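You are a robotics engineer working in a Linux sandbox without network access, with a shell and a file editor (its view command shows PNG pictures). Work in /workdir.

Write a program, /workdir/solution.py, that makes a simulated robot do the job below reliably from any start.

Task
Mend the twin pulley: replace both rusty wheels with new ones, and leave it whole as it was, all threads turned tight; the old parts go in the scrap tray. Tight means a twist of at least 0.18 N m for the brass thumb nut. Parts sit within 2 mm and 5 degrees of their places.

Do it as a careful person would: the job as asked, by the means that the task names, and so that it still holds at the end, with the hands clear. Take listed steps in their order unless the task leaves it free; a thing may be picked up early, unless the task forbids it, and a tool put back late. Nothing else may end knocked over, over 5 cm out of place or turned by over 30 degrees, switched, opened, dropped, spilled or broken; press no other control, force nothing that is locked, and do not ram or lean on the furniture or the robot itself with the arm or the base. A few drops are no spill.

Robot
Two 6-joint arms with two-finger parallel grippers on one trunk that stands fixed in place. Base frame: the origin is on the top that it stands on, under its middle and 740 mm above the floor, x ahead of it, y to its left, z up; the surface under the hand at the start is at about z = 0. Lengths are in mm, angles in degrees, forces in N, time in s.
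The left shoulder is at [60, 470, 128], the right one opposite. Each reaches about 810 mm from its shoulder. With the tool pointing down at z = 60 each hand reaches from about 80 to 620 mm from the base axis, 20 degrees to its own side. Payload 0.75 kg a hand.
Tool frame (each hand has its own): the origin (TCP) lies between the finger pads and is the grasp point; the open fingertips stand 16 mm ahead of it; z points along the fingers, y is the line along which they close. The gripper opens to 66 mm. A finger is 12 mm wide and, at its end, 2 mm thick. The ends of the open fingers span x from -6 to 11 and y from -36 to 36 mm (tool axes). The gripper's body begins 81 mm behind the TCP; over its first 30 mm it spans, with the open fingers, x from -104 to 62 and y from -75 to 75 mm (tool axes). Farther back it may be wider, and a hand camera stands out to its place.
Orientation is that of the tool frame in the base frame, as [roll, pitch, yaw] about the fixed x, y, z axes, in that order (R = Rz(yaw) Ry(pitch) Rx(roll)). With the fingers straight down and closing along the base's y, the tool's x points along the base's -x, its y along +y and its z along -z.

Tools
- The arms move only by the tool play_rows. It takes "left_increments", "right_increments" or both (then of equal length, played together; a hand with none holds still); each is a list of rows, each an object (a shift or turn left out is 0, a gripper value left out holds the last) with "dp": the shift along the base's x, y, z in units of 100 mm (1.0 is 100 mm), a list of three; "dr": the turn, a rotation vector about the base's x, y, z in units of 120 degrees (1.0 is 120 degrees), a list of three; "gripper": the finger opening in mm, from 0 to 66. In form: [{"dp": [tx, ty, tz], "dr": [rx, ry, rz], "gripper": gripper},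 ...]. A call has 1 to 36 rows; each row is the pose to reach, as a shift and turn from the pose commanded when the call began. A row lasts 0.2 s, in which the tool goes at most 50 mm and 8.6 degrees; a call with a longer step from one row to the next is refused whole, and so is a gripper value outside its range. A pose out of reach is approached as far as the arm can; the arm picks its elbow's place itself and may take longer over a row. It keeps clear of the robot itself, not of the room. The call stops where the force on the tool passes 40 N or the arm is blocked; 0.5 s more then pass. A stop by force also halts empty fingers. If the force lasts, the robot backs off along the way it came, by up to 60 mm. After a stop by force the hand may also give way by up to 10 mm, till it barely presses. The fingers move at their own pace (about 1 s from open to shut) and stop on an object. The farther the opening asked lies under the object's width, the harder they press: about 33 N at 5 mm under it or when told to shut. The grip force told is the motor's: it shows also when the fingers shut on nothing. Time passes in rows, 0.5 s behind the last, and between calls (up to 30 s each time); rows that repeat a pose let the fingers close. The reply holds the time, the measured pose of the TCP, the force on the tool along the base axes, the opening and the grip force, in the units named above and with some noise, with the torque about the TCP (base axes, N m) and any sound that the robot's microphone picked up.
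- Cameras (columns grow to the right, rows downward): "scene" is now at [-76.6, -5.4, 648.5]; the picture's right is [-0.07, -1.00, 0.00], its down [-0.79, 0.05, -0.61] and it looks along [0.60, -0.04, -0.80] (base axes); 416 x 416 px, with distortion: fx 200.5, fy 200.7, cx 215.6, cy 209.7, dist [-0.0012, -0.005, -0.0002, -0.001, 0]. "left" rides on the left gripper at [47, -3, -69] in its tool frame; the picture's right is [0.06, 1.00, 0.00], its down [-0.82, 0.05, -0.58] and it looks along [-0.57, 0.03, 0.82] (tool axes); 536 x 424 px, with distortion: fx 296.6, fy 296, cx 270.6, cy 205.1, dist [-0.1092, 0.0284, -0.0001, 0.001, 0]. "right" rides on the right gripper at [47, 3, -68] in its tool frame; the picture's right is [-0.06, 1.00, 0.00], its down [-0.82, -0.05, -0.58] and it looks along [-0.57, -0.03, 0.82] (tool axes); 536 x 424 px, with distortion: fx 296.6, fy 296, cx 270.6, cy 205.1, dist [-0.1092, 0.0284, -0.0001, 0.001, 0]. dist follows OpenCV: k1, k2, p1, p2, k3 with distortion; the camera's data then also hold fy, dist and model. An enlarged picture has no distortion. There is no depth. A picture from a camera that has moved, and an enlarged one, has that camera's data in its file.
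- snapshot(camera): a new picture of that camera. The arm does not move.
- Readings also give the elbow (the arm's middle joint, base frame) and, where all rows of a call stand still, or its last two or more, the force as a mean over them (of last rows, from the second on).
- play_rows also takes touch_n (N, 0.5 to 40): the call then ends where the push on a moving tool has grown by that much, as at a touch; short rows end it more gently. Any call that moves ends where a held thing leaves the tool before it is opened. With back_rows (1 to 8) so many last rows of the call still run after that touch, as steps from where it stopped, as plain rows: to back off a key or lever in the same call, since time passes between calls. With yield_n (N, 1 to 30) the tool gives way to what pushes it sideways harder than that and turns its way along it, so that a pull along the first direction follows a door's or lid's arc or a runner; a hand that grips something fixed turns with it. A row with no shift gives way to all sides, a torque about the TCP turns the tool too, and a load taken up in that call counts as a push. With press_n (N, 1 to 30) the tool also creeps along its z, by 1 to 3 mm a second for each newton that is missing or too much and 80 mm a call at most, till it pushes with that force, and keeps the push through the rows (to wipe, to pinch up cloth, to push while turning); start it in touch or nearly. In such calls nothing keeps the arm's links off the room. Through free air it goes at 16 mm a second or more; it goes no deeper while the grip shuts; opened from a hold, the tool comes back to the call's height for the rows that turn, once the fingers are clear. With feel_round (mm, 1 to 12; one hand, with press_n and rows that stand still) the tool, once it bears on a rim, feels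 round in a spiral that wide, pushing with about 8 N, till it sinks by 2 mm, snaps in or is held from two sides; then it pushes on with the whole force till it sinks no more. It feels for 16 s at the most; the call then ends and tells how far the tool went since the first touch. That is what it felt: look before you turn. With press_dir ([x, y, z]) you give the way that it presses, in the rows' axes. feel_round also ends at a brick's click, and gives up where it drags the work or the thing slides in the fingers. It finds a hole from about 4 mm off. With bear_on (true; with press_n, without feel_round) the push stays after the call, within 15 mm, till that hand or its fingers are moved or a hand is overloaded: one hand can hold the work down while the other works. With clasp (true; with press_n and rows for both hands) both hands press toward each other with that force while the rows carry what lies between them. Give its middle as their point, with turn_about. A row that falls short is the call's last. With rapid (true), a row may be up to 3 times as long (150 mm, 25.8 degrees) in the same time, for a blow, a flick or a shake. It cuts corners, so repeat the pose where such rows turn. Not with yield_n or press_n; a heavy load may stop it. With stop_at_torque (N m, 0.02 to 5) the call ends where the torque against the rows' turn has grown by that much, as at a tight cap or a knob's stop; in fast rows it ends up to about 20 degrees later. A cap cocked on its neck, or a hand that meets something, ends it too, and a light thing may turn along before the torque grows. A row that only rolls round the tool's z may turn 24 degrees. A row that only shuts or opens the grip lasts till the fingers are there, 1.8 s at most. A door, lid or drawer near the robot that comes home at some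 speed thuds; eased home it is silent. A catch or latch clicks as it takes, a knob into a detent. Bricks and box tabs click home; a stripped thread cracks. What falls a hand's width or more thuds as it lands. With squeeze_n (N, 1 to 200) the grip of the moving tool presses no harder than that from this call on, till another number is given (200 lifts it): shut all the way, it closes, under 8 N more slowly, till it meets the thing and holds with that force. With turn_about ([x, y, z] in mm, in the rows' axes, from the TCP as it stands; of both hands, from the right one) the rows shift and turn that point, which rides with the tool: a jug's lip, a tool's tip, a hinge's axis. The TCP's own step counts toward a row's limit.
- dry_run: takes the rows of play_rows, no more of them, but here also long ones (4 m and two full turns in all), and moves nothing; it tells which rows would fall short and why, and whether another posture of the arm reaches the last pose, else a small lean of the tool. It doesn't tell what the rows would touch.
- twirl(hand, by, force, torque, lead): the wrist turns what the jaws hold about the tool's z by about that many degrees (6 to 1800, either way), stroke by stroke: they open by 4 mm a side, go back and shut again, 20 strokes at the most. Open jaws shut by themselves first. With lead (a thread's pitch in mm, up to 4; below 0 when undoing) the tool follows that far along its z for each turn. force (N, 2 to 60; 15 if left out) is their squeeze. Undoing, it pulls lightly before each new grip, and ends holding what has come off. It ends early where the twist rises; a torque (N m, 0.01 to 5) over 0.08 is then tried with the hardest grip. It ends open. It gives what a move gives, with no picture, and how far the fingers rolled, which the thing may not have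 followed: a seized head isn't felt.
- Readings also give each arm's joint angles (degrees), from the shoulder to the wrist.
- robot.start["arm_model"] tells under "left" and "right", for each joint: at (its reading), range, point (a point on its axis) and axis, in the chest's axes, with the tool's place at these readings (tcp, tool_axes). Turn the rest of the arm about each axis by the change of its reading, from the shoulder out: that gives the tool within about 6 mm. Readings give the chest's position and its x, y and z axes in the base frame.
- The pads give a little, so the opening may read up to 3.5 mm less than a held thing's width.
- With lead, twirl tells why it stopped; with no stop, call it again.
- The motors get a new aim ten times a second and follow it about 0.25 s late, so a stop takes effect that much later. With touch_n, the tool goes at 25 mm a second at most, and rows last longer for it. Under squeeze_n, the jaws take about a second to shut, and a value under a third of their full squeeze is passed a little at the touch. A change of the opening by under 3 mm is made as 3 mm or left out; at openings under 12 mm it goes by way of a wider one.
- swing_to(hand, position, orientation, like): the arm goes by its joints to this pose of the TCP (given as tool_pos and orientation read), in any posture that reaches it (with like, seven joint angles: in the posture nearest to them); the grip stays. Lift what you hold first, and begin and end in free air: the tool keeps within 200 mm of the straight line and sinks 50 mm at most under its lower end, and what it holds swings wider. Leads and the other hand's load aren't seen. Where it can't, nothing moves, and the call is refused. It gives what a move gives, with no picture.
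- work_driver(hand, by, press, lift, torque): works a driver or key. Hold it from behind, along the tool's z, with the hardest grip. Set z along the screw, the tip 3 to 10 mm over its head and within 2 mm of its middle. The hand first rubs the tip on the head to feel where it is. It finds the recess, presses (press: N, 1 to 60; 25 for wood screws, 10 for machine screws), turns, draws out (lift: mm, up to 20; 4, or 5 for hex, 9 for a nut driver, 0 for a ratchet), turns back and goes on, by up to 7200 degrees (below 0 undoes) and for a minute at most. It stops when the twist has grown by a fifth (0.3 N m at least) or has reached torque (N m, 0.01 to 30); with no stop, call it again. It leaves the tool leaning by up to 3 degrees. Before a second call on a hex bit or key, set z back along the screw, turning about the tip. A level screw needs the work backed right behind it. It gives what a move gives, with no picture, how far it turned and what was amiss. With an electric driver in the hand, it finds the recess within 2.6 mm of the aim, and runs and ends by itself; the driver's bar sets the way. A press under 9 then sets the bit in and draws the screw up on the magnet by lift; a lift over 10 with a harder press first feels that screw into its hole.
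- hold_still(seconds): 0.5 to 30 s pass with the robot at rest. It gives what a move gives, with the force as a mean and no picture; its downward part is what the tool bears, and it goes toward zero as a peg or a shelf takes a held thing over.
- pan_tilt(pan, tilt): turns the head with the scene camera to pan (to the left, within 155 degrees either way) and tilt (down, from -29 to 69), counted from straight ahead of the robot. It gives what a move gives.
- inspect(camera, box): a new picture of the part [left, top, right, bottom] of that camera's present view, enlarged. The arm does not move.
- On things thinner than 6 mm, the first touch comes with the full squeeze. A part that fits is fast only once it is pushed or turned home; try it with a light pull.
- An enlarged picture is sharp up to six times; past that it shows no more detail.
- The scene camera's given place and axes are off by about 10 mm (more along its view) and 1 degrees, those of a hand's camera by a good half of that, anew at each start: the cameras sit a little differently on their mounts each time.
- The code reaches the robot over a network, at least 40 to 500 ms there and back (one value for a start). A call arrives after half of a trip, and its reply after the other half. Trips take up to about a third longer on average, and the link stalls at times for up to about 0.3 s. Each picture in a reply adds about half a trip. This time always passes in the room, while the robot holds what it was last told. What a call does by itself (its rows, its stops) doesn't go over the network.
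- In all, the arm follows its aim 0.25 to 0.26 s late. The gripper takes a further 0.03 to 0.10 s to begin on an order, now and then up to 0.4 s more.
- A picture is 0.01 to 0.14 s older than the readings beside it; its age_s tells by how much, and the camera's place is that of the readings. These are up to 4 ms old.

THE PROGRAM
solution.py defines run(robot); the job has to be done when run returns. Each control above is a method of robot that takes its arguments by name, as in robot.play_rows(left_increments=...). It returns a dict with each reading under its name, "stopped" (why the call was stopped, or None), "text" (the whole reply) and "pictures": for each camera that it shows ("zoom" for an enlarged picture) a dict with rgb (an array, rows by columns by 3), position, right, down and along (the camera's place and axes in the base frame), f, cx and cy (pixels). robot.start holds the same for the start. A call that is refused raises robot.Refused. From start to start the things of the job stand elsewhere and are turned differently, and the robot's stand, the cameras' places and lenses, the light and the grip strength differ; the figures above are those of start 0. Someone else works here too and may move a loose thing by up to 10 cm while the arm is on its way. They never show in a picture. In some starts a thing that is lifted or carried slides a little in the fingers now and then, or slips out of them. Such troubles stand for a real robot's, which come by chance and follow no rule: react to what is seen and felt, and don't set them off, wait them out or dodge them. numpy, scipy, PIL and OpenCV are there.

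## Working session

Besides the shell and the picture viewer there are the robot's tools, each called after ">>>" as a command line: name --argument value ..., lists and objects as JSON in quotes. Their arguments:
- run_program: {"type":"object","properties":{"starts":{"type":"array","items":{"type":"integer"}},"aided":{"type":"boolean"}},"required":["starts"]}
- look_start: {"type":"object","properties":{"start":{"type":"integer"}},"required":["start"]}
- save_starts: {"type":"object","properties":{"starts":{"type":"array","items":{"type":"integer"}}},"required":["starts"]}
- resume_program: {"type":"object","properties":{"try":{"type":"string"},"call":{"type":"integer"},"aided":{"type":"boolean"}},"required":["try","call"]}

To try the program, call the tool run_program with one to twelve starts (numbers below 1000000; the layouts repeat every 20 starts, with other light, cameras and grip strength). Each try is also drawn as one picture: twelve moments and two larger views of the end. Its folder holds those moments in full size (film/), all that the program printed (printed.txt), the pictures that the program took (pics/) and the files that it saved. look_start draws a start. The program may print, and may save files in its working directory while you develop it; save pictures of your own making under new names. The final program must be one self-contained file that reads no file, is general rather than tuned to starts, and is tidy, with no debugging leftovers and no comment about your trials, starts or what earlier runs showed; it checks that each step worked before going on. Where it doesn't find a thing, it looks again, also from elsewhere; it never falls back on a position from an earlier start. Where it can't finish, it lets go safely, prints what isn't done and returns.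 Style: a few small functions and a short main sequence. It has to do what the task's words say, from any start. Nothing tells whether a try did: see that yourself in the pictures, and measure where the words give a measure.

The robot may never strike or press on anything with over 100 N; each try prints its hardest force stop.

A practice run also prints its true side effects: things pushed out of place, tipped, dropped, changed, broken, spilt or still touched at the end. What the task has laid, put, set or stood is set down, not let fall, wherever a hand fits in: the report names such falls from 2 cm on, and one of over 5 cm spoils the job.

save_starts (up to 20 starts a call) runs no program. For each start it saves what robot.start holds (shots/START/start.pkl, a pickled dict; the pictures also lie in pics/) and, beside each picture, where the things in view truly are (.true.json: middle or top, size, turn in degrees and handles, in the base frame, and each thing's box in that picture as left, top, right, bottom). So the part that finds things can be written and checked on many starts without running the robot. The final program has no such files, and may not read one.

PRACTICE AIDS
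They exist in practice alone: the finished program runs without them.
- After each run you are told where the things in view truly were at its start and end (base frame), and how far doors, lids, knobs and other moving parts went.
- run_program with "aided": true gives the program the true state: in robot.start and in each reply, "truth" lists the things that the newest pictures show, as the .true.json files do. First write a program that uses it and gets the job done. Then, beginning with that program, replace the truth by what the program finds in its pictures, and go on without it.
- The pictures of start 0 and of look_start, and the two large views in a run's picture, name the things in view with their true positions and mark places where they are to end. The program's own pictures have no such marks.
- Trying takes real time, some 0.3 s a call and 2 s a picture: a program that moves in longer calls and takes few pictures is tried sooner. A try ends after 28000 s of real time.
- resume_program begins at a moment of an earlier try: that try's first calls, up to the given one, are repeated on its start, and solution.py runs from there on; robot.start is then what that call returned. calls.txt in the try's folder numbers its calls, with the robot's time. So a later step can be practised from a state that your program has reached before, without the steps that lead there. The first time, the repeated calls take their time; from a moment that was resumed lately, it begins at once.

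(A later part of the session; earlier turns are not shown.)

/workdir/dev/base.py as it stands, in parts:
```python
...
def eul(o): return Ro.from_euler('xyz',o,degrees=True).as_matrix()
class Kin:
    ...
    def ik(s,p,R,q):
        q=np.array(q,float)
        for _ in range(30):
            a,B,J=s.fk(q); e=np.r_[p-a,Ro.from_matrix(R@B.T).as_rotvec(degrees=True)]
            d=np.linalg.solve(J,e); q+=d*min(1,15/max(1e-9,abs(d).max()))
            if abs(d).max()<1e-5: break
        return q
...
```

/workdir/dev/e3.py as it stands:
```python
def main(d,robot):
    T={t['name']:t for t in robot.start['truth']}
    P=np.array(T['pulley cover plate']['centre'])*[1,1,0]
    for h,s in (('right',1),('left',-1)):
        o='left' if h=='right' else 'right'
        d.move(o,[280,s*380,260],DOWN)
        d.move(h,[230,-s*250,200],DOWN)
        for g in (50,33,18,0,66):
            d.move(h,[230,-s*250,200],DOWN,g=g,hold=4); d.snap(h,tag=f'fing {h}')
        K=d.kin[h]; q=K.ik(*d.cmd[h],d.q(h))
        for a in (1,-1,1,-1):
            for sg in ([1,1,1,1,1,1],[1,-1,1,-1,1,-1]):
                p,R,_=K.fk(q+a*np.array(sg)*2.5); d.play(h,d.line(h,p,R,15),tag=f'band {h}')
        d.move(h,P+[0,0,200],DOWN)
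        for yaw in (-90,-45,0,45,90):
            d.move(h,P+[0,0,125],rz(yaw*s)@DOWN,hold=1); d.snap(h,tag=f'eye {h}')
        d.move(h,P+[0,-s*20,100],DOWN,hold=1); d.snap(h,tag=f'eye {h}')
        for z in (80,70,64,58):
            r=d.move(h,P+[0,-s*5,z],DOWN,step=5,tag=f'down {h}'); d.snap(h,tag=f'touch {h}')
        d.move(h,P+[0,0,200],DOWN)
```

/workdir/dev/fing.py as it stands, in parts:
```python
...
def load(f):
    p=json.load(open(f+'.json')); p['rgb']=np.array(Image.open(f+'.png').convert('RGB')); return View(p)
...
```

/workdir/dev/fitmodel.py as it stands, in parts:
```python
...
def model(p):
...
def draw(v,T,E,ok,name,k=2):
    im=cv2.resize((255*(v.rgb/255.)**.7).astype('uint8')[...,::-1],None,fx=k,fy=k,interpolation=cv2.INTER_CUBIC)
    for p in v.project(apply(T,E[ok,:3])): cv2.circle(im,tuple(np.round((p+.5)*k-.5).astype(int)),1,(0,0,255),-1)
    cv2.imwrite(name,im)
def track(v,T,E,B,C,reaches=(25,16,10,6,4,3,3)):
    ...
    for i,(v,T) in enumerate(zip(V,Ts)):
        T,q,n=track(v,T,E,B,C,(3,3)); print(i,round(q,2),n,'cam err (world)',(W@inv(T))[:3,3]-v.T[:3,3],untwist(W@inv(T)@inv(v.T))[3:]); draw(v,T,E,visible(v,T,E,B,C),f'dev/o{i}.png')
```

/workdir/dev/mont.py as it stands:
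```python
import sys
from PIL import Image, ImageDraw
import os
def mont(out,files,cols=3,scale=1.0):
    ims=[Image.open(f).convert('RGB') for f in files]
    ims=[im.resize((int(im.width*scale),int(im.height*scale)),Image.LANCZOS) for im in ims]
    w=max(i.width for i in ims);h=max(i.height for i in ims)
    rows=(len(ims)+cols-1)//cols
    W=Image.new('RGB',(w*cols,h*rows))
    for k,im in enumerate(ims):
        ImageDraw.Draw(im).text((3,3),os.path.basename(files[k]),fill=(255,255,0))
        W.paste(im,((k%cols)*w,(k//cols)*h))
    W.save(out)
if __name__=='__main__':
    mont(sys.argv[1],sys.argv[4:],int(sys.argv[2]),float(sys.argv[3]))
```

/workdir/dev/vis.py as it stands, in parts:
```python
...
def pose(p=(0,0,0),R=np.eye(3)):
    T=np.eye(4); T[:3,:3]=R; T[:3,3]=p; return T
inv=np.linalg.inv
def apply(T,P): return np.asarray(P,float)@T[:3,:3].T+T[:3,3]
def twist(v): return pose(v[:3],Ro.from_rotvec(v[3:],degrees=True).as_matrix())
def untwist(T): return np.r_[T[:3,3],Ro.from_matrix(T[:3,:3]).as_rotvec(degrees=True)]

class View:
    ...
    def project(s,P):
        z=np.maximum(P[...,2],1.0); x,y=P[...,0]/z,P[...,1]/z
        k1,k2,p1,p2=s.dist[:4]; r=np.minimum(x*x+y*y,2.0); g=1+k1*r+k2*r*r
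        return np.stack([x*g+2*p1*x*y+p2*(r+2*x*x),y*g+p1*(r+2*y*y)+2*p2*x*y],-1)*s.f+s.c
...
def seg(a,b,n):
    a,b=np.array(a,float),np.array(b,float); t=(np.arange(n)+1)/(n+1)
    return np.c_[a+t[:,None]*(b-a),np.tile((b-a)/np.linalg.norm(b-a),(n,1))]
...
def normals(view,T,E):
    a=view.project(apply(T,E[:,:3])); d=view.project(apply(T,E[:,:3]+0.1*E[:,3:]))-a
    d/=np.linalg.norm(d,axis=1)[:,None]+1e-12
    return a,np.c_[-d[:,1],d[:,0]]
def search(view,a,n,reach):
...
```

```bash
cd /workdir; cat > dev/a3.py <<'EOF'
import sys; sys.path.insert(0,'dev')
from base import *
from vis import *
import fitmodel as fm
from scipy.optimize import least_squares
np.set_printoptions(precision=2,suppress=True,linewidth=200)
PAR={'bx0': -40, 'bx1': 39.7, 'by': 114.75, 'bz': 20, 'px0': -26.06, 'px1': 16.53, 'py': 75.07, 'pz': 26.2, 'cx0': -17.91, 'cx1': -0.2, 'cy0': 69.2, 'cy1': 104.9, 'cz': 29.3, 'tx0': 18.12, 'tx1': 21.83, 'ty0': 65.36, 'ty1': 97.85, 'tz': 56.58, 'my': 13.82, 'mz': 56.7, 'hr': 2.94, 'vx': 16.46, 'vy': 61.94}
E,B,C=fm.model(PAR); out={}
for run in sys.argv[1:]:
  L=pickle.load(open(run+'/log.pkl','rb'))
  W=pose(np.array([t for t in L['start']['truth'] if 'cover' in t['name']][0]['centre'])*[1,1,0])
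  for h in('right','left'):
    K=Kin(L['start'],h); D=[]; obs=[]
    for e in L['log']:
        r=e['r']
        if h+'_tool_pos' in r: last=r
        Tr=pose(last[h+'_tool_pos'],eul(last[h+'_orientation']))
        if e['tag']==f'band {h}':
            q=np.array(r[h+'_joint angles'])[[0,1,3,4,5,6]]; D.append(K.ik(Tr[:3,3],Tr[:3,:3],q)-K.ik(*e['cmd'][h],q))
        if e['tag'] in(f'eye {h}',f'touch {h}'):
            v=View(r['pictures'][h]); v.mask=None; best=None
            for a in(-4,0,4):
              for b in(-4,0,4):
                T,q,n=fm.track(v,twist(np.r_[0,0,0,a,b,0])@inv(v.T)@W,E,B,C,(16,10,6,4,3,3))
                if best is None or q*n>best[1]*best[2]: best=T,q,n
            T,q,n=best; obs.append((e['tag'],Tr,W@inv(T),v.T,q,last[h+'_force']))
    D=np.array(D); print(run,h,'band',(D.max(0)-D.min(0))/2,'bias',(D.max(0)+D.min(0))/2)
    Mn=inv(obs[0][1])@obs[0][3]
    def res(x):
        return np.concatenate([np.r_[(Tc[:3,3]-(pose(Tr[:3,3]+x[6:9],twist(np.r_[0,0,0,x[9:]])[:3,:3]@Tr[:3,:3])@twist(x[:6])@Mn)[:3,3]),2*untwist(Tc@inv(twist(np.r_[0,0,0,x[9:]])@Tr@twist(x[:6])@Mn))[3:]] for t,Tr,Tc,_,q,f in obs[:5]]+[x[[2,5]]*[1,1]])
    x=least_squares(res,np.zeros(12)).x; M=twist(x[:6])@Mn; out[run,h]=(M,Mn,obs)
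    print('  mount',M[:3,3],'rot',x[3:6],'arm',x[6:])
    for t,Tr,Tc,_,q,f in obs:
        Tt=Tc@inv(M); print('    ',t[:3],round(q,2),Tt[:3,3]-Tr[:3,3],untwist(Tt@inv(Tr))[3:],'z',round(Tt[2,3],1),f[2])
pickle.dump(out,open('dev/handeye.pkl','wb'))
EOF
python3 dev/a3.py runs/007_start1 runs/007_start2 runs/007_start5
```

```text
runs/007_start1 right band [0.3  0.46 0.59 0.38 0.2  0.33] bias [ 0.11 -0.53 -0.15  0.04  0.53  0.07]
  mount [ 41.49   1.8  -69.27] rot [ 0.16 -0.39  0.02] arm [ 0.22  0.33 -6.73  0.29 -0.06 -1.31]
     eye 0.89 [ 0.38  0.37 -6.69] [ 0.3   0.09 -1.34] z 106.9 0.6
     eye 0.79 [ 0.23  0.04 -6.84] [ 0.51 -0.02 -1.27] z 106.0 0.6
     eye 0.76 [ 0.09  0.4  -6.79] [ 0.24 -0.3  -1.35] z 105.5 -0.4
     eye 0.77 [-0.16  0.26 -6.73] [ 0.21 -0.19 -1.36] z 105.5 -0.6
     eye 0.9 [ 0.47  0.6  -6.59] [ 0.21  0.16 -1.24] z 112.5 -0.1
     eye 0.46 [ 2.82  0.53 -5.75] [ 0.37  1.82 -1.46] z 83.6 0.2
     tou 0.33 [-1.25  6.66  5.33] [ 1.88 -1.14 -0.48] z 83.8 -0.6
     tou 0.31 [ 1.05 -0.1  -0.1 ] [ 0.28  1.07 -1.13] z 72.9 0.5
     tou 0.32 [-0.72  6.54  4.8 ] [ 2.   -0.61 -0.6 ] z 77.8 13.3
     tou 0.34 [-0.77  6.54  4.61] [ 1.9  -0.66 -0.57] z 77.7 17.1
runs/007_start1 left band [0.27 0.57 0.55 0.3  0.38 0.27] bias [-0.16 -0.68  0.07  0.14  0.42 -0.16]
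  mount [ 49.43   1.63 -67.71] rot [ 0.59 -1.02 -0.09] arm [ 0.84 -2.6   1.36  0.9  -2.68 -2.87]
     eye 0.93 [ 1.09 -2.18  0.91] [ 0.67 -2.3  -2.79] z 130.2 0.6
     eye 0.78 [ 1.2  -2.49  1.51] [ 0.62 -2.37 -2.93] z 120.8 0.4
     eye 0.7 [-0.51 -2.6   1.63] [ 0.87 -3.89 -2.78] z 117.3 -0.3
     eye 0.79 [ 0.92 -2.76  1.29] [ 1.07 -2.46 -2.95] z 117.7 0.0
     eye 0.9 [ 1.33 -3.01  1.44] [ 1.19 -2.32 -2.87] z 124.1 -1.1
     eye 0.51 [ 1.52 -2.68  1.27] [ 0.91 -2.06 -2.61] z 93.4 -0.6
     tou 0.33 [ 2.87 -2.77  1.27] [ 0.83  1.54 -0.57] z 81.3 -0.4
     tou 0.34 [ 2.42 -2.75  1.25] [ 0.73  1.59 -0.47] z 75.9 0.7
     tou 0.34 [ -1.44 -10.44   3.43] [-2.48 -6.45 -3.67] z 76.6 10.2
     tou 0.33 [ 1.48 -2.96  1.38] [0.9  1.51 0.24] z 74.7 15.5
runs/007_start2 right band [0.32 0.68 0.61 0.31 0.25 0.38] bias [ 0.21 -0.25  0.01 -0.25 -0.01  0.2 ]
  mount [ 43.19   1.91 -68.63] rot [ 0.45  0.18 -0.01] arm [-2.82  6.43 -0.03  1.23 -1.76 -0.53]
     eye 0.93 [-2.69  6.33 -0.93] [ 1.21 -1.6  -0.78] z 124.1 0.0
     eye 0.83 [-2.99  6.12  0.41] [ 1.65 -1.7  -0.66] z 119.4 0.6
     eye 0.68 [-2.93  6.53  0.08] [ 1.4  -1.71 -0.88] z 115.4 0.6
     eye 0.5 [-3.81  6.63  0.45] [ 0.98 -2.85  0.44] z 115.4 0.2
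     eye 0.89 [-2.13  6.88 -0.16] [ 1.   -1.07 -0.79] z 116.4 -0.4
     eye 0.63 [-2.19  6.84  0.05] [ 1.31 -1.09 -0.64] z 91.0 -0.1
     tou 0.55 [-3.12  7.09 -0.23] [ 1.37 -3.01 -0.71] z 77.8 -0.7
     tou 0.52 [-3.2   6.75 -0.32] [ 1.46 -2.81 -0.65] z 72.4 2.2
     tou 0.52 [-3.23  6.88 -0.27] [ 1.45 -2.85 -0.65] z 72.3 11.8
     tou 0.53 [-3.28  6.87 -0.13] [ 1.49 -2.8  -0.64] z 72.6 20.5
runs/007_start2 left band [0.16 0.53 0.7  0.38 0.18 0.33] bias [-0.11 -0.86 -0.51 -0.02  0.98 -0.03]
  mount [ 45.32  -4.46 -68.58] rot [-0.45 -0.76 -0.01] arm [3.68 7.19 6.58 1.3  2.39 1.55]
     eye 0.86 [3.78 7.32 6.45] [1.25 2.54 1.55] z 122.6 0.4
     eye 0.83 [3.72 7.23 6.31] [1.19 2.44 1.64] z 122.3 -0.1
     eye 0.79 [3.23 7.28 6.6 ] [1.22 2.2  1.46] z 122.6 -1.4
     eye 0.78 [3.6  6.9  6.56] [1.34 2.26 1.61] z 124.4 -0.3
     eye 0.92 [3.98 7.05 6.94] [1.37 2.54 1.5 ] z 131.5 -1.1
     eye 0.73 [2.98 6.91 6.48] [1.09 1.73 1.64] z 98.2 0.8
     tou 0.7 [3.01 6.85 6.14] [1.18 2.13 1.65] z 91.0 2.3
     tou 0.67 [3.08 6.85 6.17] [1.12 2.05 1.62] z 82.6 1.5
     tou 0.65 [3.08 6.49 6.25] [1.23 2.01 1.66] z 76.8 4.3
     tou 0.63 [3.14 6.54 6.15] [1.19 2.1  1.62] z 76.5 12.0
runs/007_start5 right band [0.24 0.45 0.49 0.33 0.2  0.31] bias [-0.24 -0.79  0.08  0.18  0.41 -0.17]
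  mount [ 56.19   2.41 -69.38] rot [-0.67 -0.08  0.03] arm [-5.57  4.63  8.56  3.07  1.6  -2.05]
     eye 0.91 [-5.13  4.32  8.49] [ 3.26  1.87 -2.06] z 124.0 1.0
     eye 0.84 [-5.73  4.64  8.12] [ 3.19  1.45 -2.02] z 120.5 -0.5
     eye 0.64 [-6.12  4.47  9.09] [ 2.99  1.36 -1.97] z 121.3 -0.5
     eye 0.79 [-5.77  4.91  8.51] [ 3.01  1.49 -2.14] z 122.3 0.2
     eye 0.88 [-5.05  4.93  8.57] [ 2.96  1.87 -2.04] z 131.0 0.0
     eye 0.39 [1.32 4.98 3.66] [ 4.32  5.28 -1.66] z 92.2 -0.1
     tou 0.32 [ 3.46  1.45 -3.18] [ 0.62  7.38 -2.95] z 75.1 0.3
     tou 0.3 [3.18 4.97 0.19] [ 5.53  4.83 -0.02] z 74.0 4.8
     tou 0.36 [0.34 5.73 3.45] [ 4.33  4.12 -1.33] z 77.2 12.6
     tou 0.32 [ 3.95 -6.37 -3.63] [-3.94  6.9  -4.15] z 70.1 16.3
runs/007_start5 left band [0.28 0.58 0.62 0.44 0.26 0.37] bias [ 0.02 -0.74 -0.24 -0.01  0.31 -0.05]
  mount [ 46.8    0.42 -69.24] rot [ 0.25  0.13 -0.01] arm [ 5.7   6.16  2.62  2.38  0.98 -1.22]
     eye 0.87 [5.61 6.06 2.56] [ 2.36  1.09 -1.23] z 129.6 0.6
     eye 0.76 [5.63 6.25 2.32] [ 2.32  0.87 -1.31] z 119.8 -0.1
     eye 0.58 [6.21 6.29 2.74] [ 2.38  1.03 -0.68] z 117.1 -0.8
     eye 0.79 [5.15 6.32 2.74] [ 2.36  0.88 -1.43] z 117.3 -1.7
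     eye 0.92 [5.65 6.05 2.76] [ 2.39  1.02 -1.45] z 122.7 -1.7
     eye 0.48 [3.69 5.8  2.7 ] [ 2.43 -1.44 -0.22] z 93.5 -0.3
     tou 0.65 [4.45 5.68 0.75] [ 2.32  0.34 -1.58] z 83.5 -1.6
     tou 0.51 [5.31 5.97 2.35] [ 2.35  0.1  -0.9 ] z 76.3 2.7
     tou 0.63 [5.25 6.08 2.4 ] [ 2.3   0.71 -1.52] z 76.1 13.0
     tou 0.56 [4.76 5.93 2.46] [ 2.35 -0.14 -1.16] z 76.1 16.9
```

```bash
cd /workdir; cat >> dev/vis.py <<'EOF'
def seek(view,a,n,span,blur=1.5):
    """score map over image shifts"""
    if not hasattr(view,'bins'):
        gx,gy=cv2.Sobel(view.tone,-1,1,0)/4,cv2.Sobel(view.tone,-1,0,1)/4; view.bins=[]
        for t in np.arange(12)*np.pi/12:
            across,along=[np.linalg.norm(gx*np.cos(u)+gy*np.sin(u),axis=2) for u in(t,t+np.pi/2)]
            m=np.sqrt(np.clip(across-along-1,0,25)).astype(np.float32)
            view.bins.append(np.pad(cv2.GaussianBlur(m,(0,0),blur),200))
    S=np.zeros((2*span+1,)*2,np.float32)
    for (u,v),k in zip(np.round(a).astype(int)+200,np.round(np.arctan2(n[:,1],n[:,0])*12/np.pi).astype(int)%12):
        S+=view.bins[k][v-span:v+span+1,u-span:u+span+1]
    return S/max(len(a),1)
EOF
cat > dev/fing2.py <<'EOF'
import sys,pickle; sys.path.insert(0,'dev')
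from base import *
from vis import *
from fitmodel import draw
from scipy.optimize import least_squares
np.set_printoptions(precision=2,suppress=True,linewidth=200)
HE=pickle.load(open('dev/handeye.pkl','rb'))
def fingers(w,p):
    xa,xb,dl,t,a,b,c,e,zb,ty=p; E=[]
    for s in(-1,1):
        h=w/2+dl
        A=np.array((xa,s*(h+t),16)); B=np.array((xb,s*h,zb))
        E+=[seg(A,A+25*np.array((a,s*b,-1)),16),seg(B,B+45*np.array((-c,s*e,-1)),20),seg((xa,s*(h+ty),16),B,6)]
    return np.vstack(E)
p=np.array([9,0,0,2.9,.22,.37,.36,.09,16,0]); sets=[]
for (run,h),(M,Mn,obs) in HE.items():
    L=pickle.load(open(run+'/log.pkl','rb')); V=[]
    for e in L['log']:
        if h+'_tool_pos' in e['r']: last=e['r']
        if e['tag']==f'fing {h}' and last[h+'_grip_width']>10: V.append((View(e['r']['pictures'][h]),last[h+'_grip_width']))
    v,w=V[-1]; best=(0,)
    for dz in range(-20,21,2):
        T=pose((0,0,dz))@inv(Mn); a,n=normals(v,T,fingers(w,p)); S=seek(v,a,n,50); j,i=np.unravel_index(S.argmax(),S.shape)
        z=apply(T,(4,0,10))[2]
        if S.max()>best[0]: best=(S.max(),pose(((i-50)*z/v.f[0],(j-50)*z/v.f[0],0))@T)
    sets.append([V,best[1],M]); print(run,h,[w for _,w in V],best[0],inv(best[1])[:3,3],M[:3,3])
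for it,R in enumerate((10,6,4,3)):
    O=[]
    for V,T,M in sets:
        o=[]
        for v,w in V:
            a,n=normals(v,T,fingers(w,p)); d,g=search(v,a,n,R); o.append((a+d[:,None]*n,n,np.clip(g/8,0,1)*(a>3).all(1)*(a<v.size-4).all(1)))
        O.append(o)
    def res(x):
        r=[]
        for k,((V,T,M),o) in enumerate(zip(sets,O)):
            T=T@twist(x[10+6*k:][:6])
            for (v,w),(a,n,g) in zip(V,o): r.append(((v.project(apply(T,fingers(w,x[:10])[:,:3]))-a)*n).sum(1)*g)
            D=untwist(inv(T)@inv(M)); r.append(np.repeat((inv(T)[:2,3]-M[:2,3])*.5,10)); r.append(np.repeat(D[3:]*[1,1,.3],10))
        return np.concatenate(r+[[(x[8]-16)*.5]])
    s=least_squares(res,np.r_[p,np.zeros(6*len(sets))],loss='soft_l1',f_scale=.5,max_nfev=20); p=s.x[:10]
    for k,S in enumerate(sets): S[1]=S[1]@twist(s.x[10+6*k:][:6])
    print(p,np.median(abs(s.fun)))
for (V,T,M),(key,(_,Mn,obs)) in zip(sets,HE.items()):
    print(key,inv(T)[:3,3],M[:3,3],untwist(inv(T)@inv(M))[3:],untwist(inv(T)@inv(Mn))[3:], 'touch z',[round((o[2]@T)[2,3],1) for o in obs[-2:]])
for i in (0,1,2,3):
    v,w=sets[1][0][i]; E=fingers(w,p); draw(v,sets[1][1],E,np.ones(len(E),bool),f'dev/o{i}.png')
EOF
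python3 dev/fing2.py;  python3 dev/mont.py dev/m.png 2 0.6 dev/o0.png dev/o1.png dev/o2.png dev/o3.png
```

```text
runs/007_start1 right [50.0, 33.0, 18.1, 65.9] 4.2304955 [ 41.79   1.53 -61.43] [ 41.49   1.8  -69.27]
runs/007_start1 left [50.0, 33.0, 18.1, 65.5] 3.3084688 [ 48.7    1.05 -69.82] [ 49.43   1.63 -67.71]
runs/007_start2 right [49.9, 33.1, 18.0, 66.1] 4.2069387 [ 43.78   1.11 -66.05] [ 43.19   1.91 -68.63]
runs/007_start2 left [49.9, 33.1, 18.0, 66.1] 3.982641 [ 45.16  -4.03 -73.19] [ 45.32  -4.46 -68.58]
runs/007_start5 right [50.1, 33.0, 17.9, 66.0] 4.0236015 [ 57.27   3.51 -76.88] [ 56.19   2.41 -69.38]
runs/007_start5 left [50.1, 33.0, 17.9, 66.0] 3.928756 [ 47.86   0.15 -71.29] [ 46.8    0.42 -69.24]
[ 8.63 -1.11 -0.07  1.87  0.21  0.43  0.36  0.1  15.92  0.06] 0.11531403094911319
[ 8.65 -1.1  -0.07  1.75  0.2   0.44  0.36  0.1  15.87  0.07] 0.1108601087959376
[ 8.66 -1.1  -0.07  1.7   0.2   0.44  0.36  0.1  15.85  0.07] 0.10988030310739344
[ 8.67 -1.1  -0.07  1.68  0.2   0.44  0.36  0.1  15.86  0.07] 0.10923064093237421
('runs/007_start1', 'right') [ 41.63   2.02 -61.52] [ 41.49   1.8  -69.27] [ 0.15 -0.09  0.19] [ 0.32 -0.48  0.22] touch z [np.float64(85.5), np.float64(85.4)]
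('runs/007_start1', 'left') [ 49.13   0.9  -68.59] [ 49.43   1.63 -67.71] [-0.19  0.08 -0.51] [ 0.39 -0.94 -0.59] touch z [np.float64(75.8), np.float64(73.9)]
('runs/007_start2', 'right') [ 43.1    1.82 -66.65] [ 43.19   1.91 -68.63] [-0.07 -0.01  0.2 ] [0.39 0.18 0.19] touch z [np.float64(74.3), np.float64(74.5)]
('runs/007_start2', 'left') [ 45.53  -4.57 -71.63] [ 45.32  -4.46 -68.58] [-0.08 -0.08  0.05] [-0.53 -0.84  0.04] touch z [np.float64(73.7), np.float64(73.4)]
('runs/007_start5', 'right') [ 56.17   3.04 -75.78] [ 56.19   2.41 -69.38] [0.1  0.03 0.3 ] [-0.56 -0.05  0.33] touch z [np.float64(70.8), np.float64(63.8)]
('runs/007_start5', 'left') [ 46.85   0.   -70.87] [ 46.8    0.42 -69.24] [-0.17  0.07 -0.18] [ 0.07  0.2  -0.19] touch z [np.float64(74.5), np.float64(74.5)]
```

View /workdir/dev/m.png

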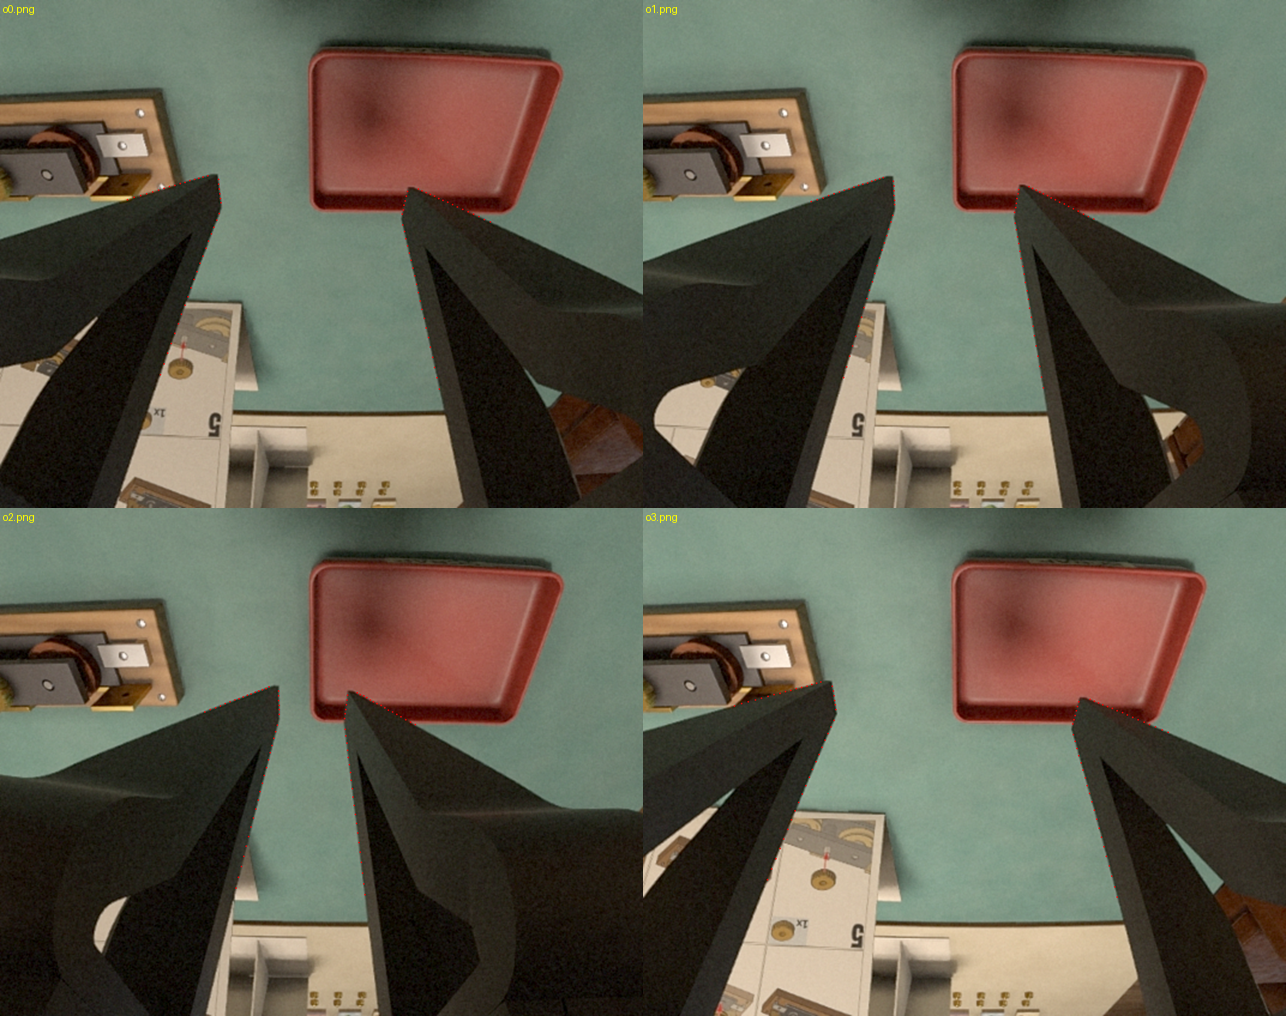

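```bash
cd /workdir; df -h . | tail -1; mkdir -p src; cat > src/a_geom.py <<'EOF'
"""Mend the twin pulley: take it apart, swap the rusty wheels for new ones and build it up again.

Poses are 4 x 4 matrices in mm and degrees.  The joint readings are only roughly true, so every fine move is
guided by a hand camera: edge models of the fingers, the pulley and the parts are fitted to its pictures.
"""
from dataclasses import dataclass

import cv2
import numpy as np
from numpy.linalg import inv, norm
from scipy.spatial.transform import Rotation


class Trouble(Exception):
    """A step did not work."""


# ---------------------------------------------------------------- poses

def pose(p=(0, 0, 0), turn=np.eye(3)):
    T = np.eye(4)
    T[:3, :3], T[:3, 3] = turn, p
    return T


def spin(vector):
    return Rotation.from_rotvec(vector, degrees=True).as_matrix()


def rotvec(turn):
    return Rotation.from_matrix(turn).as_rotvec(degrees=True)


def upright(p, yaw=0.0):
    return pose(p, spin([0, 0, yaw]))


def raised(T, dz):
    return pose((0, 0, dz)) @ T


def apply(T, points):
    return np.asarray(points, float) @ T[:3, :3].T + T[:3, 3]


def yaw_of(T):
    return np.degrees(np.arctan2(T[1, 0], T[0, 0]))


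def tilt_of(T):
    return np.degrees(np.arccos(np.clip(abs(T[2, 2]), 0, 1)))


def wrapped(angle, period=360):
    return (angle + period / 2) % period - period / 2


def between(A, B, share):
    turn = rotvec(B[:3, :3] @ A[:3, :3].T)
    return pose(A[:3, 3] + share * (B[:3, 3] - A[:3, 3]), spin(share * turn) @ A[:3, :3])


# ---------------------------------------------------------------- shapes

def line(a, b, count):
    """Samples of a straight edge: rows of point and direction."""
    a, b = np.array(a, float), np.array(b, float)
    share = np.arange(1, count + 1)[:, None] / (count + 1)
    return np.c_[a + share * (b - a), np.tile((b - a) / norm(b - a), (count, 1))]


def ring(radius, z, count, x=0.0, y=0.0):
    angle = (np.arange(count) + 0.5) * 2 * np.pi / count
    c, s = np.cos(angle), np.sin(angle)
    return np.c_[x + radius * c, y + radius * s, z + 0 * c, -s, c, 0 * c]


def outline(box, step, posts=0):
    """The top edges of a box (x0, x1, y0, y1, z0, z1), and its upright edges down to a depth of posts."""
    x0, x1, y0, y1, _, z = box
    corners = np.array([(x0, y0, z), (x1, y0, z), (x1, y1, z), (x0, y1, z)])
    edges = [line(a, b, int(norm(b - a) / step)) for a, b in zip(corners, np.roll(corners, 1, 0))]
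    return np.vstack(edges + [line(a, a - (0, 0, posts), int(posts / step)) for a in corners if posts])


@dataclass
class Shape:
    """Edges to look for, and the boxes and upright drums (x, y, radius, z0, z1) that hide edges."""
    edges: np.ndarray
    size: tuple
    boxes: tuple = ()
    drums: tuple = ()

    def hides(self, eye, points, skin=0.4):
        way = np.where(abs(eye - points) < 1e-9, 1e-9, eye - points)
        hit = np.zeros(len(points), bool)
        for box in self.boxes:
            t0, t1 = (np.array(box[0::2]) + skin - points) / way, (np.array(box[1::2]) - skin - points) / way
            hit |= np.minimum(t0, t1).max(1).clip(0) < np.maximum(t0, t1).min(1).clip(None, 1)
        for x, y, radius, z0, z1 in self.drums:
            off, run = points[:, :2] - (x, y), (way[:, :2] ** 2).sum(1)
            mid = -(off * way[:, :2]).sum(1) / run
            half = np.sqrt((mid ** 2 - ((off ** 2).sum(1) - (radius - skin) ** 2) / run).clip(0))
            t0, t1 = (z0 + skin - points[:, 2]) / way[:, 2], (z1 - skin - points[:, 2]) / way[:, 2]
            hit |= np.maximum(mid - half, np.minimum(t0, t1)).clip(0) < np.minimum(mid + half, np.maximum(t0, t1)).clip(None, 1)
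        return hit


def frame_shape():
    """The pulley's fixed frame: board, base plate, clamps, brass tabs, two pins and the threaded stud."""
    board, base = (-40, 39.7, -114.8, 114.8, 0, 20), (-26, 16.5, -75, 75, 20, 26.2)
    clamps = [(-17.9, -0.2, y, y + 35.7, 26, 29.3) for y in (-104.9, 69.2)]
    tabs = [(18.1, 21.9, y0, y1, 20, 56.6) for y0, y1 in ((-97.9, -65.4), (-13.9, 13.9), (65.4, 97.9))]
    edges = [outline(board, 4), outline(base, 5)] + [outline(b, 2.5) for b in clamps] + [outline(b, 2.5, 22) for b in tabs]
    drums = [(0, -PIN_Y, 4, 26, PIN_TOP), (0, PIN_Y, 4, 26, PIN_TOP), (0, 0, 8, 26, 49), (0, 0, 4, 49, STUD_TOP)]
    return Shape(np.vstack(edges), (80, 230, 57), (board, base, *clamps, *tabs), tuple(drums))


def disc_shape(radius, height, rings):
    edges = [ring(r, z, int(12 + 3 * r)) for r, z in rings]
    return Shape(np.vstack(edges), (2 * radius, 2 * radius, height), drums=((0, 0, radius, 0, height),))


def cover_shape():
    box = (-16.5, 16.5, -62, 62, 0, 8)
    return Shape(np.vstack([outline(box, 2.5)] + [ring(4.2, 8, 20, y=y) for y in (-PIN_Y, 0, PIN_Y)]), (33, 124, 8), (box,))


def finger_corners(opening, side):
    """Outline of one finger as the hand camera sees it, in the tool frame: outer edge, tip, inner edge."""
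    corners = np.array([(13.7, 12.6, -9), (8.7, 1.6, 16), (8.7, 0, 16), (-1.1, 0, 15.9), (-17.3, 4.5, -29.1)])
    return (corners + (0, opening / 2 - 0.05, 0)) * (1, side, 1)


def finger_shape(opening):
    both = [finger_corners(opening, side) for side in (-1, 1)]
    return Shape(np.vstack([line(c[i], c[i + 1], n) for c in both for i, n in ((0, 16), (2, 10), (3, 20))]), ())


PIN_Y, PIN_TOP, STUD_TOP = 40.0, 57.0, 67.0
FRAME, COVER = frame_shape(), cover_shape()
WHEEL = disc_shape(25, 12, [(25, 12), (25, 0), (4.2, 12)])
SPACER = disc_shape(9, 9, [(9, 9), (9, 0), (4.2, 9)])
NUT = disc_shape(15, 14, [(14.6, 14), (14.8, 0), (4, 14)])
TRAY = Shape(np.zeros((0, 6)), (120, 170, 28))

EOF
cat > src/b_view.py <<'EOF'

# ---------------------------------------------------------------- pictures

class View:
    """One picture with its camera; T is the camera's pose and blind marks pixels that the fingers cover."""
    PAD = 120

    def __init__(self, picture):
        self.rgb = np.asarray(picture["rgb"], np.float32)
        u, _, v = np.linalg.svd(np.array([picture[k] for k in ("right", "down", "along")], float).T)
        self.T = pose(picture["position"], u @ v)
        self.f = np.array([picture["f"], picture.get("fy", picture["f"])])
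        self.c = np.array([picture["cx"], picture["cy"]])
        self.dist = np.array(picture.get("dist", np.zeros(5)), float)
        self.size = np.array(self.rgb.shape[1::-1])
        self.tone = cv2.GaussianBlur(16 * np.sqrt(self.rgb + 6), (0, 0), 0.8)
        self.blind = np.zeros(self.rgb.shape[:2], np.uint8)
        self.edge_maps = None

    def project(self, points):
        """Pixels of points given in the camera's frame."""
        x, y = np.moveaxis(points[..., :2] / points[..., 2:].clip(1), -1, 0)
        k1, k2, p1, p2 = self.dist[:4]
        r = np.minimum(x * x + y * y, 2.0)
        gain = 1 + k1 * r + k2 * r * r
        return self.c + self.f * np.stack([x * gain + 2 * p1 * x * y + p2 * (r + 2 * x * x),
                                           y * gain + 2 * p2 * x * y + p1 * (r + 2 * y * y)], -1)

    def shows(self, pixels):
        index = pixels.clip(0, self.size - 1).astype(int)
        return (pixels > 3).all(-1) & (pixels < self.size - 4).all(-1) & (self.blind[index[..., 1], index[..., 0]] == 0)

    def trace(self, T, edges):
        """Pixels of the edge samples of a thing whose pose in the camera's frame is T, and their normals."""
        pixels = self.project(apply(T, edges[:, :3]))
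        way = self.project(apply(T, edges[:, :3] + 0.1 * edges[:, 3:])) - pixels
        return pixels, way[:, ::-1] * (-1, 1) / (norm(way, axis=1, keepdims=True) + 1e-12)

    def visible(self, shape, T, blockers):
        """The edge samples in sight; blockers are pairs of shape and pose in the camera's frame."""
        points = apply(T, shape.edges[:, :3])
        keep = self.shows(self.project(points))
        for other, place in [(shape, T), *blockers]:
            back = inv(place)
            keep &= ~other.hides(back[:3, 3], apply(back, points), 0.4 if other is shape else -0.7)
        return shape.edges[keep]

    def cross(self, pixels, normals, reach):
        """Distance along each normal to the likeliest edge, and that edge's contrast."""
        steps = np.arange(-reach - 1, reach + 1.01, 0.5)
        profile = 0
        for aside in range(-2, 3):
            at = (pixels + aside * normals[:, ::-1] * (1, -1))[:, None] + steps[:, None] * normals[:, None]
            profile += cv2.remap(self.tone, at.astype(np.float32), None, cv2.INTER_LINEAR, borderMode=cv2.BORDER_REPLICATE) / 5
        slope, steps = norm(profile[:, 2:] - profile[:, :-2], axis=2), steps[2:-2]
        before, mid, after = slope[:, :-2], slope[:, 1:-1], slope[:, 2:]
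        score = ((mid > before) & (mid >= after)) * np.sqrt(mid) * np.exp(-0.8 * (steps / reach) ** 2)
        best = np.arange(len(pixels)), score.argmax(1)
        fine = 0.25 * (before - after)[best] / np.minimum((before - 2 * mid + after)[best], -1e-6)
        return steps[best[1]] + fine.clip(-0.5, 0.5), mid[best] * (score[best] > 0)

    def fit(self, shape, guess, doubt, blockers=(), reaches=(6, 4, 3, 2), start=None):
        """Pose in the camera's frame that lays the shape's edges on the picture's, and the share that then agree.
        doubt tells how far off the guess may be: mm and degrees along and about the shape's own axes."""
        T, prior = guess if start is None else start, np.diag(1 / np.array(doubt, float) ** 2)
        for reach in reaches:
            edges = self.visible(shape, T, blockers)
            if len(edges) < 12:
                return guess, 0.0
            pixels, normals = self.trace(T, edges)
            gap, contrast = self.cross(pixels, normals, reach)
            nudged = [self.project(apply(T @ pose(d[:3], spin(d[3:])), edges[:, :3])) for d in 0.01 * np.eye(6)]
            slope = np.stack([((p - pixels) * normals).sum(1) / 0.01 for p in nudged], 1)
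            gone = inv(guess) @ T
            gone, step = np.r_[gone[:3, 3], rotvec(gone[:3, :3])], np.zeros(6)
            for width in (reach / 2, reach / 3, *[reach / 5] * 4):
                weight = (contrast / 10).clip(0, 1) / (1 + ((gap - slope @ step) / width) ** 2) / (reach / 2) ** 2
                step = np.linalg.solve(slope.T * weight @ slope + prior, slope.T * weight @ gap - prior @ gone)
            T = T @ pose(step[:3], spin(step[3:]))
        return T, float(np.mean((abs(gap - slope @ step) < 1) & (contrast > 3)))

    def seek(self, shape, T, span, blockers=()):
        """The shift of up to span pixels at which the shape's edges meet the most contrast, with its score."""
        if self.edge_maps is None:
            gx, gy = cv2.Sobel(self.tone, -1, 1, 0) / 4, cv2.Sobel(self.tone, -1, 0, 1) / 4
            across = [norm(gx * np.cos(a) + gy * np.sin(a), axis=2).astype(np.float32) for a in np.arange(12) * np.pi / 12]
            maps = [np.sqrt((across[k] - across[k - 6] - 1).clip(0, 25)) * (self.blind == 0) for k in range(12)]
            self.edge_maps = [np.pad(cv2.GaussianBlur(m, (0, 0), 1.5), self.PAD) for m in maps]
        pixels, normals = self.trace(T, self.visible(shape, T, blockers))
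        bins = np.round(np.arctan2(normals[:, 1], normals[:, 0]) * 12 / np.pi).astype(int) % 12
        score = np.zeros((2 * span + 1,) * 2, np.float32)
        for (u, v), k in zip(np.round(pixels).astype(int) + self.PAD, bins):
            score += self.edge_maps[k][v - span:v + span + 1, u - span:u + span + 1]
        return np.array(np.unravel_index(score.argmax(), score.shape)[::-1]) - span, score.max() / max(len(pixels), 12)

    def search(self, shape, guess, doubt, span, blockers=(), rolls=(0,), scales=(1,)):
        """Like fit, for a guess that may be off by span pixels and by these turns and changes of distance."""
        starts = []
        for roll in rolls:
            for scale in scales:
                T = pose((scale - 1) * guess[:3, 3]) @ guess @ upright((0, 0, 0), roll)
                shift, score = self.seek(shape, T, span, blockers)
                depth = np.median(apply(T, shape.edges[:, :3])[:, 2])
                starts.append((score, pose((*(shift * depth / self.f), 0)) @ T))
        starts = [guess] + [T for _, T in sorted(starts, key=lambda s: -s[0])[:3]]
        return max((self.fit(shape, guess, doubt, blockers, (10, 6, 4, 3, 2), T) for T in starts), key=lambda f: f[1])


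class Plan:
    """A picture redrawn as a map of the level z: rows run along x, columns along y."""

    def __init__(self, view, low, high, z, cell=2.0):
        self.low, self.cell = np.array(low, float), cell
        x, y = np.meshgrid(*[np.arange(a, b, cell) for a, b in zip(low, high)], indexing="ij")
        self.xy = np.stack([x, y], -1)
        points = apply(inv(view.T), np.stack([x, y, z + 0 * x], -1))
        pixels = view.project(points)
        self.seen = view.shows(pixels) & (points[..., 2] > 10)
        smooth = cv2.GaussianBlur(view.rgb, (0, 0), 0.7) + 6
        self.colour = np.log(cv2.remap(smooth, pixels.astype(np.float32), None, cv2.INTER_LINEAR, borderMode=cv2.BORDER_REPLICATE))
        warmth = self.colour[..., 0] - self.colour[..., 1]
        self.warmth = warmth - np.percentile(warmth[self.seen], 25) if self.seen.any() else 0 * warmth
        self.filled = ((self.warmth - 0.12) / 0.16).clip(0, 1)

    def match(self, layer, size, yaw=0.0, disc=False):
        """For each cell, how well a patch of this size stands out there in the layer: 1 is perfect."""
        rim = 5 + 0.1 * min(size[:2])
        steps = np.arange(-int((max(size[:2]) * 0.6 + 2 * rim) / self.cell), int((max(size[:2]) * 0.6 + 2 * rim) / self.cell) + 1)
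        local = np.stack(np.meshgrid(steps, steps, indexing="ij"), -1) * self.cell @ spin([0, 0, yaw])[:2, :2]
        outside = norm(local, axis=-1) - size[0] / 2 if disc else (abs(local) - np.array(size[:2]) / 2).max(-1)
        means = []
        for kernel in (outside < -1, (outside > 0.3 * size[2]) & (outside < 0.3 * size[2] + rim)):
            kernel = (kernel / kernel.sum()).astype(np.float32)
            total, seen = (cv2.filter2D(a.astype(np.float32), -1, kernel, borderType=cv2.BORDER_CONSTANT) for a in (layer * self.seen, self.seen))
            means.append(np.where(seen > 0.6, total / seen.clip(0.1), np.nan))
        return np.nan_to_num(means[0] - means[1], nan=-1.0)

    def best(self, layer, size, yaws=(0.0,), disc=False, bonus=0.0):
        """The best such patch: its score and its pose on the table."""
        found = []
        for yaw in yaws:
            score = self.match(layer, size, yaw, disc) + bonus
            cell = np.unravel_index(score.argmax(), score.shape)
            found.append((score[cell], upright((*self.xy[cell], 0), yaw)))
        return max(found, key=lambda f: f[0])

EOF
cat > dev/t_scene.py <<'EOF'
import sys,pickle,json,time
exec(open('src/a_geom.py').read()+open('src/b_view.py').read())
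np.set_printoptions(precision=1,suppress=True,linewidth=200)
ims=[]
for i in range(20):
    s=pickle.load(open(f'shots/{i}/start.pkl','rb')); v=View(s['pictures']['scene'])
    tr=json.load(open(f'shots/{i}/pics/000_scene.true.json'))['things']
    g=lambda n:[np.array(t['centre'][:2]) for t in tr if n in t['name'] and 'centre' in t]
    t0=time.time()
    P=Plan(v,(-120,-640),(620,560),10,3.0)
    def at(p,r=8): 
        m=norm(P.xy-p,axis=-1)<r; return np.r_[np.median(P.warmth[m]),np.median(P.colour[m][:,1]-P.colour[m][:,2]),np.median(P.colour[m][:,1])].round(2).tolist()
    red=((P.warmth-0.9)/0.3).clip(0,1)
    st,T=P.best(red,TRAY.size,range(-90,90,10))
    sp,F=P.best(P.filled*(1-0.7*red),(90,230,40),range(-90,90,6))
    print(i,'tray',round(st,2),T[:2,3]-g('tray')[0],round(yaw_of(T)),'pul',round(sp,2),F[:2,3]-g('cover')[0],round(yaw_of(F)),'| w',at(g('new')[0]),at(g('new')[1]),'tray',at(g('tray')[0],30),'mat',at(g('tray')[0]-(110,60),30),round(time.time()-t0,1))
    if i%4==0: ims.append(np.hstack([np.exp(P.colour).clip(0,255),np.repeat(P.filled[...,None]*255,3,2)])[::-1,::-1])
ims.append(ims[0]*0)
cv2.imwrite('dev/m.png',np.vstack([np.hstack(ims[i:i+2]) for i in (0,2,4)])[...,::-1].astype('uint8'))
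EOF
python3 dev/t_scene.py
```

```text
/dev/vda        252G  1.6G   80G   2% /
0 tray 0.56 [ 5. 12.] 0 pul 0.99 [1. 4.] 0 | w [0.3499999940395355, 0.5099999904632568, 5.409999847412109] [0.5400000214576721, 0.8100000023841858, 5.039999961853027] tray [1.1100000143051147, 0.10000000149011612, 4.070000171661377] mat [0.0, 0.07000000029802322, 4.539999961853027] 0.8
1 tray 0.68 [8. 2.] 0 pul 0.99 [ 4. -3.] 0 | w [0.4000000059604645, 0.7099999785423279, 5.349999904632568] [0.5199999809265137, 0.8700000047683716, 5.110000133514404] tray [1.1399999856948853, 0.18000000715255737, 4.139999866485596] mat [-0.0, 0.15000000596046448, 4.71999979019165] 0.8
2 tray 0.68 [10. 22.] 0 pul 1.0 [3. 8.] 0 | w [0.4000000059604645, 0.6100000143051147, 5.389999866485596] [0.36000001430511475, 0.5299999713897705, 5.440000057220459] tray [1.1799999475479126, 0.1599999964237213, 3.9100000858306885] mat [0.0, 0.10999999940395355, 4.730000019073486] 0.7
3 tray 0.51 [-17.  -3.] 0 pul 0.98 [-12.  -5.] 0 | w [0.28999999165534973, 0.4000000059604645, 5.550000190734863] [0.3100000023841858, 0.5099999904632568, 5.510000228881836] tray [1.090000033378601, 0.10999999940395355, 4.170000076293945] mat [0.009999999776482582, 0.10000000149011612, 4.230000019073486] 0.7
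4 tray 0.68 [18. 16.] 0 pul 0.99 [17.  2.] 0 | w [0.4399999976158142, 0.5899999737739563, 5.289999961853027] [0.5699999928474426, 0.8199999928474426, 4.690000057220459] tray [1.149999976158142, 0.12999999523162842, 4.03000020980835] mat [-0.0, 0.10000000149011612, 4.639999866485596] 0.8
5 tray 0.69 [-4.  5.] 0 pul 0.99 [-5.  6.] 0 | w [0.3499999940395355, 0.6100000143051147, 5.420000076293945] [0.30000001192092896, 0.5099999904632568, 5.429999828338623] tray [1.159999966621399, 0.18000000715255737, 4.019999980926514] mat [-0.0, 0.1599999964237213, 4.190000057220459] 0.8
6 tray 0.75 [ 9. 36.] 0 pul 0.99 [ 8. 22.] 0 | w [0.47999998927116394, 0.7699999809265137, 5.230000019073486] [0.2199999988079071, 0.12999999523162842, 5.539999961853027] tray [1.190000057220459, 0.17000000178813934, 3.9200000762939453] mat [-0.019999999552965164, 0.17000000178813934, 4.039999961853027] 0.8
7 tray 0.74 [17. 20.] 0 pul 1.0 [13.  3.] 0 | w [0.5299999713897705, 0.8199999928474426, 5.039999961853027] [0.5400000214576721, 0.8799999952316284, 5.010000228881836] tray [1.1799999475479126, 0.1899999976158142, 3.9800000190734863] mat [-0.009999999776482582, 0.15000000596046448, 4.460000038146973] 0.8
8 tray 0.59 [ 7. 12.] 0 pul 1.0 [ 6. -2.] 0 | w [0.25, 0.12999999523162842, 5.53000020980835] [0.5, 0.8199999928474426, 5.260000228881836] tray [1.1299999952316284, 0.20000000298023224, 3.7699999809265137] mat [0.009999999776482582, 0.1599999964237213, 4.699999809265137] 0.8
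9 tray 0.69 [21. 16.] 0 pul 0.99 [17. -4.] 0 | w [0.4000000059604645, 0.6600000262260437, 5.360000133514404] [0.38999998569488525, 0.6700000166893005, 5.369999885559082] tray [1.1399999856948853, 0.1899999976158142, 4.010000228881836] mat [-0.009999999776482582, 0.15000000596046448, 4.610000133514404] 0.8
10 tray 0.59 [3. 9.] 0 pul 1.0 [-1.  1.] 0 | w [0.550000011920929, 0.800000011920929, 4.809999942779541] [0.3499999940395355, 0.5299999713897705, 5.349999904632568] tray [1.1299999952316284, 0.11999999731779099, 4.050000190734863] mat [0.009999999776482582, 0.09000000357627869, 4.659999847412109] 0.8
11 tray 0.61 [10. 24.] 0 pul 0.99 [ 6. 19.] 0 | w [0.27000001072883606, 0.46000000834465027, 4.309999942779541] [0.05999999865889549, 0.17000000178813934, 4.579999923706055] tray [1.159999966621399, 0.15000000596046448, 3.940000057220459] mat [0.0, 0.11999999731779099, 4.570000171661377] 0.8
12 tray 0.66 [6. 8.] 0 pul 0.99 [8. 6.] 0 | w [0.49000000953674316, 0.8100000023841858, 5.230000019073486] [0.5, 0.800000011920929, 5.25] tray [1.159999966621399, 0.1899999976158142, 4.050000190734863] mat [0.0, 0.17000000178813934, 4.190000057220459] 0.8
13 tray 0.67 [13. 13.] 0 pul 1.0 [ 6. -4.] 0 | w [0.4099999964237213, 0.6499999761581421, 5.320000171661377] [0.2800000011920929, 0.1599999964237213, 5.5] tray [1.1399999856948853, 0.1599999964237213, 3.8399999141693115] mat [0.009999999776482582, 0.12999999523162842, 4.699999809265137] 0.8
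14 tray 0.63 [-4. 10.] 0 pul 0.99 [-14.   2.] 0 | w [0.4699999988079071, 0.7799999713897705, 4.760000228881836] [0.33000001311302185, 0.6000000238418579, 5.329999923706055] tray [1.1299999952316284, 0.27000001072883606, 4.039999961853027] mat [0.009999999776482582, 0.23999999463558197, 4.190000057220459] 0.8
15 tray 0.68 [-1. 11.] 0 pul 1.0 [-8.  3.] 0 | w [0.47999998927116394, 0.7699999809265137, 5.260000228881836] [0.2199999988079071, 0.019999999552965164, 5.559999942779541] tray [1.159999966621399, 0.20999999344348907, 3.509999990463257] mat [-0.0, 0.14000000059604645, 4.690000057220459] 0.8
16 tray 0.59 [11. 27.] 0 pul 1.0 [10. 16.] 0 | w [0.5299999713897705, 0.7599999904632568, 4.409999847412109] [0.5400000214576721, 0.8199999928474426, 4.929999828338623] tray [1.159999966621399, 0.20000000298023224, 4.010000228881836] mat [0.0, 0.15000000596046448, 4.659999847412109] 0.8
17 tray 0.68 [ 4. -5.] 0 pul 0.94 [ 3. -4.] 0 | w [0.5600000023841858, 0.9100000262260437, 4.71999979019165] [0.41999998688697815, 0.75, 5.150000095367432] tray [1.1299999952316284, 0.1899999976158142, 3.7899999618530273] mat [0.009999999776482582, 0.1599999964237213, 4.579999923706055] 0.8
18 tray 0.72 [-10.  -1.] 0 pul 0.99 [-14.  -6.] 0 | w [0.2800000011920929, 0.25, 5.46999979019165] [0.4300000071525574, 0.6499999761581421, 5.269999980926514] tray [1.159999966621399, 0.18000000715255737, 3.9100000858306885] mat [0.009999999776482582, 0.15000000596046448, 4.0] 0.8
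19 tray 0.57 [ 6. 15.] 0 pul 0.99 [ 2. 19.] 0 | w [0.12999999523162842, 0.25999999046325684, 4.650000095367432] [0.1599999964237213, 0.23000000417232513, 4.539999961853027] tray [1.1399999856948853, 0.18000000715255737, 3.9700000286102295] mat [0.009999999776482582, 0.14000000059604645, 4.610000133514404] 0.8
```

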